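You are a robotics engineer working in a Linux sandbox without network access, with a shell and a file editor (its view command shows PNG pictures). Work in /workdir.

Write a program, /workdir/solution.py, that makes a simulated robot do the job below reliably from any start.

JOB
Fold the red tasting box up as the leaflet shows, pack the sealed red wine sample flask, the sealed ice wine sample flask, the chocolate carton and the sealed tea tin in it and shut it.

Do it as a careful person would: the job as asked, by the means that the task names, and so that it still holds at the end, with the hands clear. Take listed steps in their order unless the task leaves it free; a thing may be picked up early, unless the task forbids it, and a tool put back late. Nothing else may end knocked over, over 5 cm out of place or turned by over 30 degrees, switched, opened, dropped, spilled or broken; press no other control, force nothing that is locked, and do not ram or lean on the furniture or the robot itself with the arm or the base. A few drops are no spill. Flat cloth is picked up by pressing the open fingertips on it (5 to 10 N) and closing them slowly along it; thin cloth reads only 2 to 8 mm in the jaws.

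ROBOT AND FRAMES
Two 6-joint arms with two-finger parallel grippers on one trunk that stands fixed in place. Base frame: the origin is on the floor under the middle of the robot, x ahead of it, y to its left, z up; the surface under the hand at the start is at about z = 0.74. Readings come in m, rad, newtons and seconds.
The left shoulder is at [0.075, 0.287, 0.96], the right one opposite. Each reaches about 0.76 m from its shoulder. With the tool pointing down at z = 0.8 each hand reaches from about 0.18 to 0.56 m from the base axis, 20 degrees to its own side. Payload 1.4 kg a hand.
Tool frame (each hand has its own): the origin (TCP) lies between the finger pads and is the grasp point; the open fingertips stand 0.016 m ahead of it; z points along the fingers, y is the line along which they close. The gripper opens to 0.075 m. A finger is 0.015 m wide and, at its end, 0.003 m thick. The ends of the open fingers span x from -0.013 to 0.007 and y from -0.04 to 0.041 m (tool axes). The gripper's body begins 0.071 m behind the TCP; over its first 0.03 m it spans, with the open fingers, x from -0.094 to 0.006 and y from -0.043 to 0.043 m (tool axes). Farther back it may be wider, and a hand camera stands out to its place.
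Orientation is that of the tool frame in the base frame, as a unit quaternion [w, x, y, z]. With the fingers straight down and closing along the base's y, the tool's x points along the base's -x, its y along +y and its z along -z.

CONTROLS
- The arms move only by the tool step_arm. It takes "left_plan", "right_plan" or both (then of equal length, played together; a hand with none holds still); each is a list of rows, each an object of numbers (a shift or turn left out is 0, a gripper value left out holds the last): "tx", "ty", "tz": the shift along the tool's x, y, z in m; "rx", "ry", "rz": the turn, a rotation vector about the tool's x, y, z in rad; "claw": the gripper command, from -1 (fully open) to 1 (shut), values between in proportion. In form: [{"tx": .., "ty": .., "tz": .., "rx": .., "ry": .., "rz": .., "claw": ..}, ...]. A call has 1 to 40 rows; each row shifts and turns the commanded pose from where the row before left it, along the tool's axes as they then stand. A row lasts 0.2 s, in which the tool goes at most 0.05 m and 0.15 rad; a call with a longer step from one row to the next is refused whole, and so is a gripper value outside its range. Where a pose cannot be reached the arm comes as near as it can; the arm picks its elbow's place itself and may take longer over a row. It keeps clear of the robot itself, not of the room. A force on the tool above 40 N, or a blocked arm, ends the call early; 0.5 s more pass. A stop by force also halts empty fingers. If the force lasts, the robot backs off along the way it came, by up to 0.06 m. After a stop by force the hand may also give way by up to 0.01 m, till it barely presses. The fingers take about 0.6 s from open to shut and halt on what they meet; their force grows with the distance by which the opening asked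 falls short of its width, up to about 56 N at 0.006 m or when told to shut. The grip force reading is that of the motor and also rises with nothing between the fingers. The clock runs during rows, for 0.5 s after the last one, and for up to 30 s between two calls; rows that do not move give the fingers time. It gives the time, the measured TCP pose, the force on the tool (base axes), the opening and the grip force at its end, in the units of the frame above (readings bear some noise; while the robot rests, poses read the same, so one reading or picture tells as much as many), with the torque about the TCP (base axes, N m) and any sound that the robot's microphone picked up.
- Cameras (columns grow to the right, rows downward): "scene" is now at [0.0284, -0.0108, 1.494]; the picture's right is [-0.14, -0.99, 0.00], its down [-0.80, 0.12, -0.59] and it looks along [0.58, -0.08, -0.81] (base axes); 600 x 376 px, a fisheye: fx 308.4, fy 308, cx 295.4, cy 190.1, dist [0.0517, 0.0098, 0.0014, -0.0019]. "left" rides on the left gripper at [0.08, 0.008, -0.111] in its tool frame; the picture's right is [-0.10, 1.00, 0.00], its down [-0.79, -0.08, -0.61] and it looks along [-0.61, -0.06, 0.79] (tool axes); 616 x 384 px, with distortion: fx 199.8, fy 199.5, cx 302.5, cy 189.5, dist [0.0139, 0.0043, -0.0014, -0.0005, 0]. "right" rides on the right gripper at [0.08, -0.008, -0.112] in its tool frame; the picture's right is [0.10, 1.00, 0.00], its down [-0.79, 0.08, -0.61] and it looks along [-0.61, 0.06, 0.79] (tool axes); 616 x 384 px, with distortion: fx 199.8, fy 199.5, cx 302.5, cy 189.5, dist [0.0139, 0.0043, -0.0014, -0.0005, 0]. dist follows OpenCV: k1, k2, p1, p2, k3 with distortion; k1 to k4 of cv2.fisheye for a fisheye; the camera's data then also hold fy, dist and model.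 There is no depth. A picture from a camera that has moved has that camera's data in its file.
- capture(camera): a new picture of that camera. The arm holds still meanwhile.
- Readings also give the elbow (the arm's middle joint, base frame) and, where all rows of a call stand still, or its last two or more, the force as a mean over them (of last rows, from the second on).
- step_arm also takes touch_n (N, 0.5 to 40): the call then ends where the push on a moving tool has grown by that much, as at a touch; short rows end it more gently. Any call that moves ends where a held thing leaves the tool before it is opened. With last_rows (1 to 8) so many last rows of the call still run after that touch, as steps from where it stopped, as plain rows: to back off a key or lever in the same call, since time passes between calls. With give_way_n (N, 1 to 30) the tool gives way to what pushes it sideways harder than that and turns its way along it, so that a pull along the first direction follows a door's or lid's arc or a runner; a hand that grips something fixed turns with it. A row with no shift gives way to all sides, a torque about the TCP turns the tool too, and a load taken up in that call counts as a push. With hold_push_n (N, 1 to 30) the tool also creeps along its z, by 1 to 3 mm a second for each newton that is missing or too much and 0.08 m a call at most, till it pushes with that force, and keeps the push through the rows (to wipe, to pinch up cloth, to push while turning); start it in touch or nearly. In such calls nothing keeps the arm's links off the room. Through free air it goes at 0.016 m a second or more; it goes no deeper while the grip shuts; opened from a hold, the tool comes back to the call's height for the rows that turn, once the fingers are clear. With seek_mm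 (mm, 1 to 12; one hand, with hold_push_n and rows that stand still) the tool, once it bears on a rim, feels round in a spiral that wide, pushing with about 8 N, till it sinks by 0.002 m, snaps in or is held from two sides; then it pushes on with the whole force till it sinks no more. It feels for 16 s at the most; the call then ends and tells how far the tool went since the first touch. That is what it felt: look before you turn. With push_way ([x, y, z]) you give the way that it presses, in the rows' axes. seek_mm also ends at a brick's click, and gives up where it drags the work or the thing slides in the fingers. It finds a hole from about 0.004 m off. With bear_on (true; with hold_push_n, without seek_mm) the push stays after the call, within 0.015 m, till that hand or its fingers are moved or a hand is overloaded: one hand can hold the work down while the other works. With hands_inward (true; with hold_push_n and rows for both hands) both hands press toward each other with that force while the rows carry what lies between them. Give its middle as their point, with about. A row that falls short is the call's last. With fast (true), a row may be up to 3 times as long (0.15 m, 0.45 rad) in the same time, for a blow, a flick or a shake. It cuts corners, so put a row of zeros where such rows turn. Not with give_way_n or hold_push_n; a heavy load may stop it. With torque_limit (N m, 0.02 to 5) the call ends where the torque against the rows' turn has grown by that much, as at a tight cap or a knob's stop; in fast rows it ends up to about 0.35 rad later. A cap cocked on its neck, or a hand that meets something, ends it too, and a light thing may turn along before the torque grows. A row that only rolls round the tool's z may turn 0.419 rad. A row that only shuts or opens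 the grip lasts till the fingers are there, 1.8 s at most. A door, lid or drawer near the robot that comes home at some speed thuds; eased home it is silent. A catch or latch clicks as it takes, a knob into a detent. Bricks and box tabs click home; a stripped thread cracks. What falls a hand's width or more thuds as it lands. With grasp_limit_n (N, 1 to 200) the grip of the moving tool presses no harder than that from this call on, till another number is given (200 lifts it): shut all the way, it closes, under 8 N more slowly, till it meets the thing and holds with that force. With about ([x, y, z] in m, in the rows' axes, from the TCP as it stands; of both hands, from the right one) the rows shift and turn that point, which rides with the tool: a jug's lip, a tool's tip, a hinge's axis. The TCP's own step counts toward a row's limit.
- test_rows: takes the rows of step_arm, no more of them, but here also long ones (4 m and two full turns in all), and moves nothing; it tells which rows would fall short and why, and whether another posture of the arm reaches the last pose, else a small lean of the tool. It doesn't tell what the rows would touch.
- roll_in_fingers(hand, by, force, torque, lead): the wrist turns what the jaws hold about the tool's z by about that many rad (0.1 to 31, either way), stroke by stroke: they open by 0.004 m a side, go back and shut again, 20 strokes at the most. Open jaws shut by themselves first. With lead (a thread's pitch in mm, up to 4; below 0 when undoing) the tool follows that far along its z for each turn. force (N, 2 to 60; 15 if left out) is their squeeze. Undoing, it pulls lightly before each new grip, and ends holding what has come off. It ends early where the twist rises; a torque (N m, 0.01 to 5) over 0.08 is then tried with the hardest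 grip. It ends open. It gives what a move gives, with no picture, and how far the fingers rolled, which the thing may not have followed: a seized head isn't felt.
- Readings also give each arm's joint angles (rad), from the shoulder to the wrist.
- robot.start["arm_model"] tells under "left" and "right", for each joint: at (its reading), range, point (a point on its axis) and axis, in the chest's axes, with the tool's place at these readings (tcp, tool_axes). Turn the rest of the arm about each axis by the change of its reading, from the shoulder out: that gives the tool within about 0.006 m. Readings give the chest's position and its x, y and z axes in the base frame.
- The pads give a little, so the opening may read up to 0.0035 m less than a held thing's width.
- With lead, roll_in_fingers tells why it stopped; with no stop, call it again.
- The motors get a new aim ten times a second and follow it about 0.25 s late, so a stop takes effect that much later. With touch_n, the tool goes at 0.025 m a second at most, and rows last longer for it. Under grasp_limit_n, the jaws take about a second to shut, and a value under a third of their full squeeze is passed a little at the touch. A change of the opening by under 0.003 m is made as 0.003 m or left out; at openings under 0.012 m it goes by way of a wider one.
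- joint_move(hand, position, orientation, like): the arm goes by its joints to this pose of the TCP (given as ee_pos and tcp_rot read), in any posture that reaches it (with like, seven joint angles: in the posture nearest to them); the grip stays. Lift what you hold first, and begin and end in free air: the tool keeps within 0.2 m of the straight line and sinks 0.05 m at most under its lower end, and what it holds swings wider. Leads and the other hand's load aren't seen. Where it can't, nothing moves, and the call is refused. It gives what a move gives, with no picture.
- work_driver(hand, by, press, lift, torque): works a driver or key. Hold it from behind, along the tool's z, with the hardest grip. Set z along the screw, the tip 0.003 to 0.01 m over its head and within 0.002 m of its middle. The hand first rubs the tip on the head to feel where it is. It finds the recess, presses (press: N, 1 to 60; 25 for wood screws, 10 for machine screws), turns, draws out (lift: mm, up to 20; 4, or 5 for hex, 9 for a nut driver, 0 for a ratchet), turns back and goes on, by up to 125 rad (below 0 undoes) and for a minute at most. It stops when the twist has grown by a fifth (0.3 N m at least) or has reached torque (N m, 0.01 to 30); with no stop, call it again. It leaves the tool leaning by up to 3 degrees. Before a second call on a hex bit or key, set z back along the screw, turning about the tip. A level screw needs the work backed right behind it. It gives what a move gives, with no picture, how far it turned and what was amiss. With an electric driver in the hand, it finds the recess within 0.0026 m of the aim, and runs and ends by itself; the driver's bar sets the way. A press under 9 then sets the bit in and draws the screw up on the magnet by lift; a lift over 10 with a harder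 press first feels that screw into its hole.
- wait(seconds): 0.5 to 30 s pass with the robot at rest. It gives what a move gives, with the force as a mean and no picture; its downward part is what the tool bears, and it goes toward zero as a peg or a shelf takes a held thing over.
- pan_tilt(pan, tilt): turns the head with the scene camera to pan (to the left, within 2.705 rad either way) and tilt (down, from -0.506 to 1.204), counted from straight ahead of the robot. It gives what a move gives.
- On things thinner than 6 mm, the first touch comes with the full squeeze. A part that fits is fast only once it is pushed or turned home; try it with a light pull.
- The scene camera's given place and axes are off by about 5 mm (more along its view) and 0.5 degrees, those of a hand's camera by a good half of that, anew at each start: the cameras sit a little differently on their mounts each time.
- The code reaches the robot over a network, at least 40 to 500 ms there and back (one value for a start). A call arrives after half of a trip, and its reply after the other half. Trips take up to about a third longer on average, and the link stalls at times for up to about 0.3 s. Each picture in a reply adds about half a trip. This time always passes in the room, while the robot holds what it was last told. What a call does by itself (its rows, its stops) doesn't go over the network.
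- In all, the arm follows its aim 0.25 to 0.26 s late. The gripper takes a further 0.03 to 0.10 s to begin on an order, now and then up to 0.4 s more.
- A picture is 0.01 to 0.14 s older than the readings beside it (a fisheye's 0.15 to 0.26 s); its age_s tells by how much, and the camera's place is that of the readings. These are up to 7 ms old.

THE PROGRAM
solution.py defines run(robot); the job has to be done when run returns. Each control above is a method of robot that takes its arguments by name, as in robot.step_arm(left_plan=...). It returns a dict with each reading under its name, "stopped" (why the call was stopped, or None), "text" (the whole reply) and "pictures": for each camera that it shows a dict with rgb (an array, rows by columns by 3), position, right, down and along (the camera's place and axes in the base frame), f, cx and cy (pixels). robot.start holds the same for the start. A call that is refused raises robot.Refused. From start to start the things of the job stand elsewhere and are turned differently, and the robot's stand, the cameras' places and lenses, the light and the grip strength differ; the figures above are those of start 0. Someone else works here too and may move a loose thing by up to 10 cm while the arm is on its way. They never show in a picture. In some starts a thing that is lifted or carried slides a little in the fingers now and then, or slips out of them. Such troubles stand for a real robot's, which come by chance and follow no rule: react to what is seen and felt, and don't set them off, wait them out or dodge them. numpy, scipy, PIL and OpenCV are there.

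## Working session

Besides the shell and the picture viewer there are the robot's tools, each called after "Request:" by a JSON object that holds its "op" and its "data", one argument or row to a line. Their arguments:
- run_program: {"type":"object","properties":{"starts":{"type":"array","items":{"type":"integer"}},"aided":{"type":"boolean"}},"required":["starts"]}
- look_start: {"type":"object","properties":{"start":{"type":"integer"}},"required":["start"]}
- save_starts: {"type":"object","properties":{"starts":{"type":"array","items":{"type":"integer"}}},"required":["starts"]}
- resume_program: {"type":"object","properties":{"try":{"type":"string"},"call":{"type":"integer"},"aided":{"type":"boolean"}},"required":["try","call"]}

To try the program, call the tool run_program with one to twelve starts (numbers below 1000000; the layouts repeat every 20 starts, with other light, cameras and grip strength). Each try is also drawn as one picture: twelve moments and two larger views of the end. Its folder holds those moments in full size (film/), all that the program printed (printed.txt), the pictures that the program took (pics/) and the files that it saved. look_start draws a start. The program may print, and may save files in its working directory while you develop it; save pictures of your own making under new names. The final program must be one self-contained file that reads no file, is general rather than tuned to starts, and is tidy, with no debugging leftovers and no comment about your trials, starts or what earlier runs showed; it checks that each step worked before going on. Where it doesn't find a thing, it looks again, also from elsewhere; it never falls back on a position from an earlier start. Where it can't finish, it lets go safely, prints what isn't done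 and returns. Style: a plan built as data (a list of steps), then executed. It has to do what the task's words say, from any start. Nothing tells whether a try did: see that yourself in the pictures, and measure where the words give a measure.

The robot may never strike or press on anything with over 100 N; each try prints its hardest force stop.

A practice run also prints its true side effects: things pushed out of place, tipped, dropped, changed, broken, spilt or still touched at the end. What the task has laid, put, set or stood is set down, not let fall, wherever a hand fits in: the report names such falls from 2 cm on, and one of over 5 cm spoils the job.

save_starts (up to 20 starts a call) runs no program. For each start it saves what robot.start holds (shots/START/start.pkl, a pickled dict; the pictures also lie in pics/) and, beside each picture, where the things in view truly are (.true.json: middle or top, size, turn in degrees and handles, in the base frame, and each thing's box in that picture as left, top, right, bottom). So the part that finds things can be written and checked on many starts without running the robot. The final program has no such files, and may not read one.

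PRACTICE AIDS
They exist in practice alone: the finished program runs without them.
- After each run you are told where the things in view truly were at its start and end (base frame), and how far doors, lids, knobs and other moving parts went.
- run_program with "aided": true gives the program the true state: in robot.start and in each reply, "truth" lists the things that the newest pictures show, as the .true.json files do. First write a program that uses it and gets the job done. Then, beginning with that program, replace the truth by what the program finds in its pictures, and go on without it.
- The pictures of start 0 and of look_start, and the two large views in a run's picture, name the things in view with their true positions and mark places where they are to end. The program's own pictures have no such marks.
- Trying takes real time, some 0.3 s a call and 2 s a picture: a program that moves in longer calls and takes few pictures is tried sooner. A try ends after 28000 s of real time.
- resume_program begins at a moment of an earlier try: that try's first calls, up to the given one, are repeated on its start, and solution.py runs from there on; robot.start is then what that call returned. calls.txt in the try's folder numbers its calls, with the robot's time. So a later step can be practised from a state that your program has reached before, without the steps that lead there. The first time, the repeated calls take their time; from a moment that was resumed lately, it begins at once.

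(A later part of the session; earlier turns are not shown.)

```bash
cd /workdir && ls -la src dev && wc -l src/*.py dev/*.py
```

```text
dev:
total 52
drwxr-xr-x  2 agent agent 4096 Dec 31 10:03 .
drwxr-xr-x 10 agent agent 4096 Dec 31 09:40 ..
-rw-r--r--  1 agent agent 1928 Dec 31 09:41 dry.py
-rw-r--r--  1 agent agent   76 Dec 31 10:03 e5.py
-rw-r--r--  1 agent agent 3729 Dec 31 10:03 harness.py
-rw-r--r--  1 agent agent  141 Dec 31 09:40 last.sh
-rw-r--r--  1 agent agent  593 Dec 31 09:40 lay.py
-rw-r--r--  1 agent agent 1828 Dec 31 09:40 lib.py
-rw-r--r--  1 agent agent  423 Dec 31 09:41 mk.py
-rw-r--r--  1 agent agent  565 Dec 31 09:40 mont.py
-rw-r--r--  1 agent agent  619 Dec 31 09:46 pics.py
-rw-r--r--  1 agent agent 2157 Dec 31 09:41 prim.py
-rw-r--r--  1 agent agent  856 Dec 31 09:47 t.py

src:
total 72
drwxr-xr-x  2 agent agent  4096 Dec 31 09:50 .
drwxr-xr-x 10 agent agent  4096 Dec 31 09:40 ..
-rw-r--r--  1 agent agent  1796 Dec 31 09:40 a_math.py
-rw-r--r--  1 agent agent  5505 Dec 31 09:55 b_arm.py
-rw-r--r--  1 agent agent  5627 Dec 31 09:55 c_box.py
-rw-r--r--  1 agent agent 13155 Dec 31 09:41 d_see.py
-rw-r--r--  1 agent agent  9317 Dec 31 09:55 e_rig.py
-rw-r--r--  1 agent agent  1431 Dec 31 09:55 f_steps.py
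-rw-r--r--  1 agent agent  9604 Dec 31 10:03 g_fold.py
   74 src/a_math.py
  115 src/b_arm.py
  118 src/c_box.py
  258 src/d_see.py
  172 src/e_rig.py
   34 src/f_steps.py
  194 src/g_fold.py
   33 dev/dry.py
    3 dev/e5.py
   54 dev/harness.py
   11 dev/lay.py
   24 dev/lib.py
    6 dev/mk.py
   10 dev/mont.py
   10 dev/pics.py
   35 dev/prim.py
   12 dev/t.py
 1163 total
```

```bash
cd /workdir && cat src/a_math.py src/b_arm.py src/c_box.py
```

```text
"""Fold the red tasting box, pack the four samples in it and shut it.

Lengths are in mm, forces in N and angles in degrees, except for joint angles and rotation vectors (rad).
The box frame has its origin on the table under the middle of the box's floor, u toward the lid, v to the left.
"""
from collections import namedtuple

import cv2
import numpy as np
from scipy.spatial.distance import cdist
from scipy.spatial.transform import Rotation

HANDS = ('left', 'right')
SIGN = {'left': 1, 'right': -1}
OTHER = {'left': 'right', 'right': 'left'}
TABLE = 740.0
U, V, UP = np.eye(3)
MIRROR = np.diag([1.0, -1.0, 1.0])


class Failed(Exception):
    """A step that cannot be done."""


class OutOfReach(Failed):
    """A path that the arms cannot follow."""


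def vec(*values):
    return np.array(values, float)


def norm(a):
    return float(np.linalg.norm(a))


def cos(degrees):
    return np.cos(np.radians(degrees))


def sin(degrees):
    return np.sin(np.radians(degrees))


def bearing(x, y):
    return np.degrees(np.arctan2(y, x))


def matrix(rotvec):
    return cv2.Rodrigues(np.array(rotvec, float))[0]


def rotvec(R):
    return Rotation.from_matrix(R).as_rotvec()


def turn(axis, degrees):
    return matrix(np.radians(degrees) * np.asarray(axis))


def down(yaw=0, pitch=0, roll=0):
    """Tool axes. At zero the fingers point down, with the camera toward the robot; a negative pitch leans the
    hand toward its camera, a negative roll to the camera's left."""
    return turn(UP, yaw) @ turn(V, pitch) @ turn(U, roll) @ np.diag([-1.0, 1.0, -1.0])


def mirrored(hand, a):
    """A point or tool axes, given for the left hand, for this hand."""
    a = np.array(a, float)
    if hand == 'left':
        return a
    return MIRROR @ a @ MIRROR if a.ndim == 2 else MIRROR @ a


# ---------------------------------------------------------------- the arms

JOINTS = [0, 1, 3, 4, 5, 6]
TIP = 16.0
OPEN = 75.0
SHELF_X, SHELF_Z = 168, 865
STIFFNESS = 1000 * vec(75, 70, 75, 12, 11, 10)
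# Spread of the errors of an arm: joint zeros, base shift and turn, sag, backlash, camera shift and turn.
ARM_SPREAD = np.repeat([0.02, 0.05, 6, 0.015, 0.003, 0.01, 0.005, 2, 0.004], [3, 3, 3, 3, 2, 2, 2, 3, 3])


def finger_balls():
    balls = []
    for back, radius in ((3, 2), (9, 2.5), (16, 3.2), (24, 4.4), (33, 6), (44, 9), (56, 12.5), (68, 14)):
        width = 12.5 + 0.85 * back + 1.4 * max(0, back - 50)
        for x in np.linspace(6 - radius, 6 - width + radius, int(width / (1.6 * radius + 1)) + 1):
            balls.append((x, radius, -back, radius))
    return np.array(balls)


FINGER = finger_balls()
PALM = np.array([(x, y, -91, 14) for x in (-6, -31, -57, -82) for y in (-34, -11, 11, 34)]
                + [(-44, 0, -back, 30) for back in (120, 145, 170, 190)] + [(-82, 0, -115, 18)]
                + [(x, 0, -134, 7) for x in range(-10, 80, 12)] + [(88, 0, -135, 20)], float)


def clearance(a, b):
    """The gap between two sets of balls."""
    return (cdist(a[:, :3], b[:, :3]) - a[:, 3:] - b[:, 3]).min()


def shelf_clearance(balls):
    return (np.hypot(*np.maximum(balls[:, [0, 2]] - [SHELF_X, SHELF_Z], 0).T) - balls[:, 3]).min()


class Arm:
    """Kinematics of one arm, up to the point between its fingertips."""

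    def __init__(self, model, chest):
        self.zero = np.array(model['at'])[JOINTS]
        self.limits = np.array(model['range'])[JOINTS]
        self.points = 1000 * (np.array(model['point'])[JOINTS] + chest)
        axes = np.array(model['axis'])[JOINTS]
        self.axes = axes / np.linalg.norm(axes, axis=1)[:, None]
        self.tool = Rotation.from_matrix(np.array(model['tool_axes']).T).as_matrix()
        self.tip = 1000 * (np.array(model['tcp']) + chest) + TIP * self.tool[:, 2]

    def pose(self, q):
        """The tip, the tool axes, and a point on and the direction of each joint's axis."""
        R, shift, points, axes = np.eye(3), np.zeros(3), [], []
        for point, axis, angle in zip(self.points, self.axes, q - self.zero):
            points.append(R @ point + shift)
            axes.append(R @ axis)
            step = matrix(axis * angle)
            shift = shift + R @ (point - step @ point)
            R = R @ step
        return R @ self.tip + shift, R @ self.tool, np.array(points), np.array(axes)

    def jacobian(self, q):
        tip, R, points, axes = self.pose(q)
        return tip, R, np.vstack([np.cross(axes, tip - points).T, axes.T])

    def solve(self, tip, R, q):
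        """The joint angles near q for this pose, and by how much they miss it."""
        for _ in range(40):
            at, axes, J = self.jacobian(q)
            miss = np.r_[tip - at, 200 * rotvec(R @ axes.T)]
            if norm(miss) < 0.02:
                break
            J[3:] *= 200
            step = J.T @ np.linalg.solve(J @ J.T + 10 * np.eye(6), miss)
            q = q + step * min(1, 0.4 / np.abs(step).max())
        return q, norm(miss)

    def posture(self, tip, R):
        """The joint angles for a pose with the elbow up and the wrist not flipped."""
        q = vec(0.6, 0.6, 1.7, 0.7, 1.57, 0)
        q[5] = np.radians(bearing(*(self.pose(q)[1].T @ R[:, 0])[:2])) * np.sign(self.axes[5] @ self.tool[:, 2])
        q = self.solve(tip, R, q)[0]
        q[5] = (q[5] + np.pi) % (2 * np.pi) - np.pi
        return q

    def room(self, q):
        """How far the joints are from their stops."""
        return min((q - self.limits[:, 0]).min(), (self.limits[:, 1] - q).min())

    def error_effects(self, q):
        """The pose as read, and the shift and turn at the tip that each error of ARM_SPREAD brings."""
        tip, R, points, axes = self.pose(q)
        J = np.vstack([np.cross(axes, tip - points).T, axes.T])
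        load = np.zeros(6)
        for mass, middle, last in ((1.4, points[1:3].mean(0), 1), (1.0, points[2:4].mean(0), 2),
                                   (0.8, points[4], 3), (0.7, points[5] + 40 * R[:, 2], 5)):
            load[:last + 1] -= 0.0098 * mass * np.cross(axes, middle - points)[:last + 1, 2]
        eye, nil = np.eye(3), np.zeros((3, 3))
        base = np.block([[eye, np.cross(eye, tip - points[0]).T], [nil, eye]])
        mount = np.block([[R, np.cross(R.T, R @ vec(-80, 0, 127)).T], [nil, R]])
        return tip, R, np.hstack([J, base, (J * load)[:, 1:5], (J * np.tanh(load / 0.05))[:, 3:5], mount])

    def balls(self, q, width):
        """Balls (x, y, z, radius) that fill the fingers, the hand and the arm."""
        tip, R, points, axes = self.pose(q)
        finger = FINGER + [0, width / 2, 0, 0]
        hand = np.vstack([finger, finger * [1, -1, 1, 1], PALM])
        hand[:, :3] = hand[:, :3] @ R.T + tip
        wrist = points[5] - 35.3 * R[:, 2]
        out = (points[4] - wrist) / norm(points[4] - wrist)
        elbow = points[2] + np.cross(points[3] - points[2], axes[2]) * 0.2
        links = [(wrist + out * d, 33) for d in (45, 75)] + [((wrist + points[3]) / 2 + out * 35, 30)]
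        links += [(points[3] + axes[3] * d, 36) for d in (-15, 15)] + [(points[2], 55)]
        links += [(elbow + (points[3] - elbow) * t, 34) for t in np.linspace(0.1, 0.9, 7)]
        links += [(points[1] + (points[2] - points[1]) * t, 40) for t in np.linspace(0, 0.8, 6)]
        return np.vstack([hand, [np.r_[middle, radius] for middle, radius in links]])


# ---------------------------------------------------------------- the box

CARD = 1.6
# A panel of the flat blank: what it hangs on, a point of its crease, the way out from the crease, its outline
# (which begins and ends at that crease) and those sides of the outline where further panels hang on it.
Panel = namedtuple('Panel', 'parent hinge out outline creases')


def blank():
    def both(half):
        return half + [(u, -v) for u, v in half[::-1]]

    panels = {
        'floor': (None, (0, 0), (1, 0), both([(-65, 106), (65, 106)]), (0, 1, 2)),
        'front wall': ('floor', (-65, 0), (-1, 0), both([(-65, 106), (-117, 106)]), (1,)),
        'wall top': ('front wall', (-117, 0), (-1, 0), both([(-117, 104), (-121, 104)]), (1,)),
        'inner wall': ('wall top', (-121, 0), (-1, 0), both([(-121, 103.6), (-171.5, 100.8), (-171.5, 76),
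                                                             (-173.5, 75), (-173.5, 41), (-171.5, 40)]), ()),
        'back wall': ('floor', (65, 0), (1, 0), both([(65, 106), (117, 106)]), (1,)),
        'lid': ('back wall', (117, 0), (1, 0), both([(117, 102), (238.2, 102)]), (0, 1, 2)),
        'tuck': ('lid', (238.2, 0), (1, 0), both([(238.2, 98.1), (283.2, 86)]), ())}
    for side, s in SIGN.items():
        for name, parent, hinge, out, outline, creases in (
                ('side', 'floor', (0, 106), (0, 1), [(-62.5, 106), (-62.5, 157.2), (62.5, 157.2), (62.5, 106)], (0, 2)),
                ('front ear', side + ' side', (-62.5, 130), (-1, 0),
                 [(-62.5, 157.2), (-102, 156.2), (-121.7, 146.3), (-121.7, 108), (-62.5, 108)], ()),
                ('back ear', side + ' side', (62.5, 130), (1, 0),
                 [(62.5, 157.2), (99.8, 156.1), (119.3, 146.1), (119.3, 108), (62.5, 108)], ()),
                ('wing', 'lid', (170, 102), (0, 1),
                 [(120.9, 102), (127.3, 118.2), (142.7, 132.1), (170.2, 147.1), (216.3, 147), (234.1, 102)], ())):
            panels[f'{side} {name}'] = (parent, vec(1, s) * hinge, vec(1, s) * out, vec(1, s) * outline, creases)
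    return {name: Panel(parent, vec(*hinge, 0), vec(*out, 0), np.pad(np.array(outline, float), ((0, 0), (0, 1))), creases)
            for name, (parent, hinge, out, outline, creases) in panels.items()}


PANELS = blank()
CREASES = list(PANELS)[1:]


def placed(angles):
    """For each panel, the turn and shift that take it from the flat blank to its place in the box frame."""
    places = {'floor': (np.eye(3), UP * CARD / 2)}
    for name in CREASES:
        panel = PANELS[name]
        R, shift = places[panel.parent]
        fold = turn(np.cross(panel.out, UP), angles.get(name, 0))
        places[name] = (R @ fold, shift + R @ (panel.hinge - fold @ panel.hinge))
    return places


def lineage(name):
    """The creases between a panel and the floor."""
    return [name] + lineage(PANELS[name].parent) if name in CREASES else []


def bounds(outline):
    """Outward normals and offsets of the sides of an outline's convex hull."""
    hull = cv2.convexHull(outline[:, :2].astype(np.float32))[:, 0].astype(float)
    along = np.roll(hull, -1, 0) - hull
    normals = np.c_[along[:, 1], -along[:, 0]] / np.linalg.norm(along, axis=1)[:, None]
    return normals, (hull * normals).sum(1)


BOUNDS = {name: bounds(panel.outline) for name, panel in PANELS.items()}


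def beyond(name, points):
    """How far points, given as on the flat blank, lie outside a panel's outline."""
    normals, offsets = BOUNDS[name]
    return (points[:, :2] @ normals.T - offsets).max(1)


def card_clearance(angles, balls):
    """The gap between the card and some balls."""
    gaps = []
    for name, (R, shift) in placed(angles).items():
        flat = (balls[:, :3] - shift) @ R
        gaps.append(np.hypot(np.maximum(beyond(name, flat), 0), flat[:, 2]) - balls[:, 3])
    return np.min(gaps)


def rim_samples(spacing=4):
    """Points along the panels' outlines: panel, place, outward direction and whether the card is cut there."""
    samples = []
    for index, panel in enumerate(PANELS.values()):
        ends = np.roll(panel.outline, -1, 0)
        sense = np.sign(np.cross(panel.outline, ends)[:, 2].sum())
        for side, (a, b) in enumerate(zip(panel.outline, ends)):
            count = int(norm(b - a) / spacing - 0.5)
            cut = side not in panel.creases and side < len(ends) - 1
            samples += [(index, a + (b - a) * (k + 1) / (count + 1), sense * np.cross(b - a, UP) / norm(b - a), cut)
                        for k in range(count)]
    return [np.array(column) for column in zip(*samples)]


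def face_samples(spacing=14):
    """Points spread over the panels: panel and place."""
    grid = np.mgrid[-175:290:spacing, -154:160:spacing, 0:1].reshape(3, -1).T.astype(float)
    inside = [grid[beyond(name, grid) < 0] for name in PANELS]
    return np.repeat(np.arange(len(inside)), [len(part) for part in inside]), np.vstack(inside)


RIM_PANEL, RIM, RIM_OUT, RIM_CUT = rim_samples()
FACE_PANEL, FACE = face_samples()
MOVED_BY = np.array([[crease in lineage(name) for crease in CREASES] for name in PANELS])


def first_hit(places, eye, targets):
    """Where rays from the eye first meet the card, in parts of the way to their targets (infinite if never)."""
    first = np.full(len(targets), np.inf)
    for name, (R, shift) in places.items():
        start, rays = (eye - shift) @ R, (targets - eye) @ R
        part = -start[2] / np.where(np.abs(rays[:, 2]) < 1e-9, 1e-9, rays[:, 2])
        hit = (part > 0) & (beyond(name, start + part[:, None] * rays) < 0.5)
        first = np.where(hit, np.minimum(first, part), first)
    return first
```

```bash
cd /workdir && cat src/d_see.py
```

```text
# ---------------------------------------------------------------- seeing the box

class View:
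    """A picture with its camera's place and axes in the box frame."""

    def __init__(self, picture, eye, axes, box):
        self.picture, self.eye, self.axes, self.box = picture, eye, axes, box

    def project(self, points):
        lens, k = self.picture, self.picture['dist']
        x, y, z = np.moveaxis((points - self.eye) @ self.axes, -1, 0)
        if lens['model'] == 'fisheye':
            r = np.hypot(x, y) + 1e-9
            angle = np.arctan2(r, z)
            scale = angle * np.polyval([k[3], k[2], k[1], k[0], 1], angle ** 2) / r
            x, y = x * scale, y * scale
        else:
            z = np.maximum(z, 0.3 * np.hypot(x, y) + 1e-6)
            a, b = x / z, y / z
            r2 = a * a + b * b
            scale = np.polyval([k[4], k[1], k[0], 1], r2)
            x = a * scale + 2 * k[2] * a * b + k[3] * (r2 + 2 * a * a)
            y = b * scale + k[2] * (r2 + 2 * b * b) + 2 * k[3] * a * b
        return np.stack([lens['f'] * x + lens['cx'], lens['fy'] * y + lens['cy']], -1)

    def shows(self, points, balls):
        """Which points are in the picture, and neither behind the robot's shelf nor behind these balls."""
        height, width = self.picture['rgb'].shape[:2]
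        pixels = self.project(points)
        shown = (pixels > 4).all(-1) & (pixels < [width - 5, height - 5]).all(-1)
        rays = points - self.eye
        reach = np.linalg.norm(rays, axis=-1)
        origin, axes = self.box
        to_shelf = vec(SHELF_X + 10, 0, SHELF_Z) - origin - axes @ self.eye
        if to_shelf[0] > 0:
            shown &= rays @ (np.cross(to_shelf, V) @ axes) > 0
        for middle, radius in zip(balls[:, :3] - self.eye, 1.15 * balls[:, 3] + 2):
            along = rays @ middle / reach
            shown &= (middle @ middle - along ** 2 > radius ** 2) | (along < 0) | (middle @ middle < 45 ** 2)
        return shown


def sample(image, pixels):
    flat = np.clip(pixels, -10, 2000).astype(np.float32)
    return cv2.remap(image, flat[..., 0], flat[..., 1], cv2.INTER_LINEAR, borderMode=cv2.BORDER_REPLICATE)


def redness(rgb):
    """Grows with the share of red card in a pixel; wood, cut edges and the robot give next to none."""
    return np.maximum(rgb[..., 0] - 1.3 * rgb[..., 1], 0)


def is_card(rgb):
    red, green, blue = np.moveaxis(rgb, -1, 0)
    return (green < 0.56 * red) & (green - blue < 0.3 * (red - blue)) & (red > 35)


def find_edges(rgb, pixels, normals, against_card, radius):
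    """Look along the normals for the end of the red card, or for its cut edge where more card lies behind it.
    Gives where one was found and how far out."""
    steps = np.arange(-radius - 2.5, radius + 2.6, 0.5)
    colours = sample(rgb, pixels[:, None] + steps[:, None] * normals[:, None])
    red, card = redness(colours), is_card(colours)
    inner, outer = card[:, :-10], card[:, 10:]
    fall = red[:, 4:-6] - red[:, 6:-4]
    dip = np.minimum(red[:, 1:-9], red[:, 9:-1]) - red[:, 5:-5]
    strength = np.maximum(np.where(against_card[:, None], dip, fall), 0)
    score = strength * (inner & (outer == against_card[:, None])) / (red[:, :-10] + 20)
    rows, best = np.arange(len(pixels)), score.argmax(1)
    near = np.clip(best[:, None] + np.arange(-3, 4), 0, score.shape[1] - 1)
    weights = strength[rows[:, None], near] + 1e-6
    return score[rows, best] > 0.12, (steps[5:-5][near] * weights).sum(1) / weights.sum(1)


class Belief:
    """A Kalman filter over the errors of arms and cameras, the box's place and the angles of its creases."""

    ERRORS = {'left': slice(0, 24), 'right': slice(24, 48), 'scene': slice(48, 54)}
    JITTER, PLACE, ANGLES = slice(54, 60), slice(60, 63), slice(63, None)

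    def __init__(self, arms):
        self.arms = arms
        spread = np.r_[ARM_SPREAD, ARM_SPREAD, [6] * 3, [0.01] * 3, np.ones(9), [0.3] * len(CREASES)]
        self.x, self.P = np.zeros(len(spread)), np.diag(spread ** 2)

    def assume(self, part, value, spread):
        """Start anew on a part of the state."""
        index = np.atleast_1d(np.arange(len(self.x))[part])
        self.x[index] = value
        self.P[index, :] = self.P[:, index] = 0
        self.P[index, index] = np.square(spread)

    def expect(self, crease, angle, spread=5):
        self.assume(self.ANGLES.start + CREASES.index(crease), angle, spread)

    def loosen(self, shift):
        """The box may have slid by about this much."""
        self.assume(self.PLACE, self.x[self.PLACE].copy(), [shift, shift, shift / 2])

    @property
    def angles(self):
        return dict(zip(CREASES, self.x[self.ANGLES]))

    @property
    def box(self):
        """Origin and axes of the box frame."""
        x, y, yaw = self.x[self.PLACE]
        return vec(x, y, TABLE), turn(UP, yaw)

    def error(self, hand, q):
        """The pose as read, and the shift and turn from there to the true one."""
        tip, R, effects = self.arms[hand].error_effects(q)
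        twist = effects[:, :18] @ self.x[self.ERRORS[hand]][:18]
        return tip, R, twist[:3], matrix(twist[3:])

    def tool(self, hand, q):
        """The true tip and tool axes."""
        tip, R, shift, twist = self.error(hand, q)
        return tip + shift, twist @ R

    def balls(self, hand, q, width):
        tip, _, shift, twist = self.error(hand, q)
        balls = self.arms[hand].balls(q, width)
        balls[:, :3] = (balls[:, :3] - tip) @ twist.T + tip + shift
        return balls

    def joints(self, hand, tip, R, q):
        """The joint readings near q at which the tool truly has this pose, and by how much they miss it."""
        for _ in range(2):
            shift, twist = self.error(hand, q)[2:]
            q, miss = self.arms[hand].solve(tip - shift, twist.T @ R, q)
        return q, miss

    def in_box(self, points):
        """Points or balls of the base frame, in the box frame."""
        origin, axes = self.box
        points = np.array(points, float)
        points[..., :3] = (points[..., :3] - origin) @ axes
        return points

    def view(self, shot):
        """The shot as a View, and how its camera shifts and turns in the box frame with the state."""
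        picture, camera = shot.picture, shot.camera
        eye = 1000 * np.array(picture['position'])
        pivot, _, effects = self.arms[camera].error_effects(shot.q[camera]) if camera in HANDS else (eye, 0, np.eye(6))
        H = np.zeros((6, len(self.x)))
        H[:, self.ERRORS[camera]], H[:, self.JITTER] = effects, np.eye(6)
        twist = H @ self.x
        lever = matrix(twist[3:]) @ (eye - pivot)
        origin, axes = self.box
        eye = pivot + twist[:3] + lever - origin
        H[:3] += np.cross(H[3:].T, lever).T
        H[:, self.PLACE] = -np.c_[np.eye(6)[:, :2], np.radians(np.r_[np.cross(UP, eye), UP])]
        camera_axes = np.array([picture[k] for k in ('right', 'down', 'along')]).T
        view = View(picture, eye @ axes, axes.T @ matrix(twist[3:]) @ camera_axes, self.box)
        return view, np.vstack([axes.T @ H[:3], axes.T @ H[3:]])

    def match(self, shot, radius):
        """Compare the rims that should show with the picture. Gives their panels, which were found, how many
        pixels off, and how they move in the picture with the state."""
        view, H = self.view(shot)
        places = placed(self.angles)
        turns, shifts = (np.array(column)[RIM_PANEL] for column in zip(*places.values()))
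        points, out = np.einsum('nij,nj->ni', turns, RIM) + shifts, np.einsum('nij,nj->ni', turns, RIM_OUT)
        face, reach = turns[:, :, 2], np.linalg.norm(points - view.eye, axis=1)
        rays = (points - view.eye) / reach[:, None]
        facing = (rays * face).sum(1)
        across = np.cross(np.cross(face, out), rays) * np.sign(facing)[:, None]
        across /= np.linalg.norm(across, axis=1)[:, None] + 1e-9
        pixel = (reach / view.picture['f'])[:, None]
        behind = [np.isfinite(first_hit(places, view.eye, points + across * (1 + n * pixel))) for n in (2, 5)]
        edge_shows = RIM_CUT & (-(rays * out).sum(1) * CARD > 0.4 * pixel[:, 0])
        use = (first_hit(places, view.eye, points) > 1 - 2 / reach) & (np.abs(facing) * 45 > 4 * pixel[:, 0])
        use &= (behind[0] == behind[1]) & (~behind[0] | (edge_shows & (points[:, 2] > 8)))
        use[use] = view.shows(points[use], self.in_box(shot.balls(self)))
        if not use.any():
            return RIM_PANEL[use], use[use], np.zeros(0), np.zeros((0, len(self.x)))
        points = (points - face * (np.sign(facing) * ~behind[0] * CARD / 2)[:, None])[use]
        pixels = view.project(points)
        slopes = np.stack([view.project(points + 0.1 * axis) - pixels for axis in np.eye(3)], -1) / 0.1
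        normals = np.einsum('nij,nj->ni', slopes, np.cross(face, out)[use]) @ [[0, 1], [-1, 0]]
        normals *= (np.sign(np.einsum('ni,nij,nj->n', normals, slopes, across[use]))
                    / np.linalg.norm(normals, axis=1))[:, None]
        found, off = find_edges(shot.rgb, pixels, normals, behind[0][use], radius)
        gain = np.einsum('ni,nij->nj', normals, slopes)
        J = -np.c_[gain, np.cross(points - view.eye, gain)] @ H
        for k, name in enumerate(CREASES):
            R, shift = places[name]
            swing = np.cross(R @ np.cross(PANELS[name].out, UP), points - R @ PANELS[name].hinge - shift)
            J[:, self.ANGLES.start + k] = np.radians((gain * swing).sum(1)) * MOVED_BY[RIM_PANEL[use], k]
        return RIM_PANEL[use], found, off, J

    def fit(self, shot, radius, guess):
        """Correct the state by a shot. Gives, for each panel, how many rim points should show and how many do."""
        self.assume(self.JITTER, 0, [0.5] * 3 + [0.003 if shot.camera in HANDS else 0.0005] * 3)
        before, prior, self.x = self.x, np.linalg.inv(self.P), guess
        while True:
            panels, found, off, J = self.match(shot, round(radius))
            step = np.zeros(len(before))
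            for scale in (radius / 2, radius / 4, radius / 6, radius / 6):
                weighted = J.T * (found / (1 + ((off - J @ step) / scale) ** 2))
                information = prior + weighted @ J
                step = np.linalg.solve(information, weighted @ off + prior @ (before - self.x))
            self.x = self.x + step
            if radius <= 3:
                break
            radius *= 0.65
        P = np.linalg.inv(information)
        self.P = (P + P.T) / 2
        agree = found & (np.abs(off - J @ step) < 1.3)
        return {name: (int((panels == k).sum()), int(agree[panels == k].sum())) for k, name in enumerate(PANELS)}

    def update(self, shot, radius, tries=8):
        """Fit a shot, from several first guesses if need be. A poor fit changes nothing and gives None."""
        x, P, best = self.x, self.P, (0, None)
        for guess in [x, *np.random.default_rng(0).multivariate_normal(x, P, tries - 1)]:
            self.x, self.P = x.copy(), P.copy()
            counts = self.fit(shot, radius, guess)
            expected, seen = np.sum(list(counts.values()), 0)
            if seen / (expected + 10) > best[0]:
                best = (seen / (expected + 10), counts, self.x, self.P)
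            if best[0] > 0.85:
                break
        counts, self.x, self.P = best[1:] if best[0] > 0.55 else (None, x, P)
        return counts

    def search(self, shot, span, turns):
        """Move the box to where it covers the most red and the least else, within span and over these turns."""
        view, cell = self.view(shot)[0], 4
        half = 420 // cell
        ticks = cell * np.arange(-half - span // cell, half + span // cell + 1)
        ground = np.stack(np.meshgrid(ticks, ticks, [0.0], indexing='ij'), -1)[:, :, 0]
        red = np.where(is_card(sample(shot.rgb, view.project(ground))), 1, -1)
        red = cv2.blur((red * view.shows(ground, self.in_box(shot.balls(self)))).astype(np.float32), (3, 3))
        axes, shifts = (np.array(column)[FACE_PANEL] for column in zip(*placed(self.angles).values()))
        best = (-np.inf,)
        for yaw in turns:
            rays = (np.einsum('nij,nj->ni', axes, FACE) + shifts) @ turn(UP, yaw).T - view.eye
            cells = np.round((view.eye - rays * view.eye[2] / rays[:, 2:])[:, :2] / cell).astype(int) + half
            shape = np.zeros((2 * half + 1,) * 2, np.float32)
            shape[tuple(np.clip(cells, 0, 2 * half).T)] = 1
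            _, score, _, (column, row) = cv2.minMaxLoc(cv2.matchTemplate(red, shape / shape.sum(), cv2.TM_CCORR))
            best = max(best, (score, row - span // cell, column - span // cell, yaw))
        self.x[self.PLACE] += self.box[1] @ vec(best[1] * cell, best[2] * cell, best[3])
        self.loosen(10)


class Shot:
    """A picture with the joint readings and grip widths of its moment."""

    def __init__(self, camera, picture, q, widths):
        self.camera, self.picture, self.q, self.widths = camera, picture, q, widths
        self.rgb = picture['rgb'].astype(np.float32)

    def balls(self, belief):
        return np.vstack([belief.balls(hand, self.q[hand], self.widths[hand]) for hand in HANDS])
```

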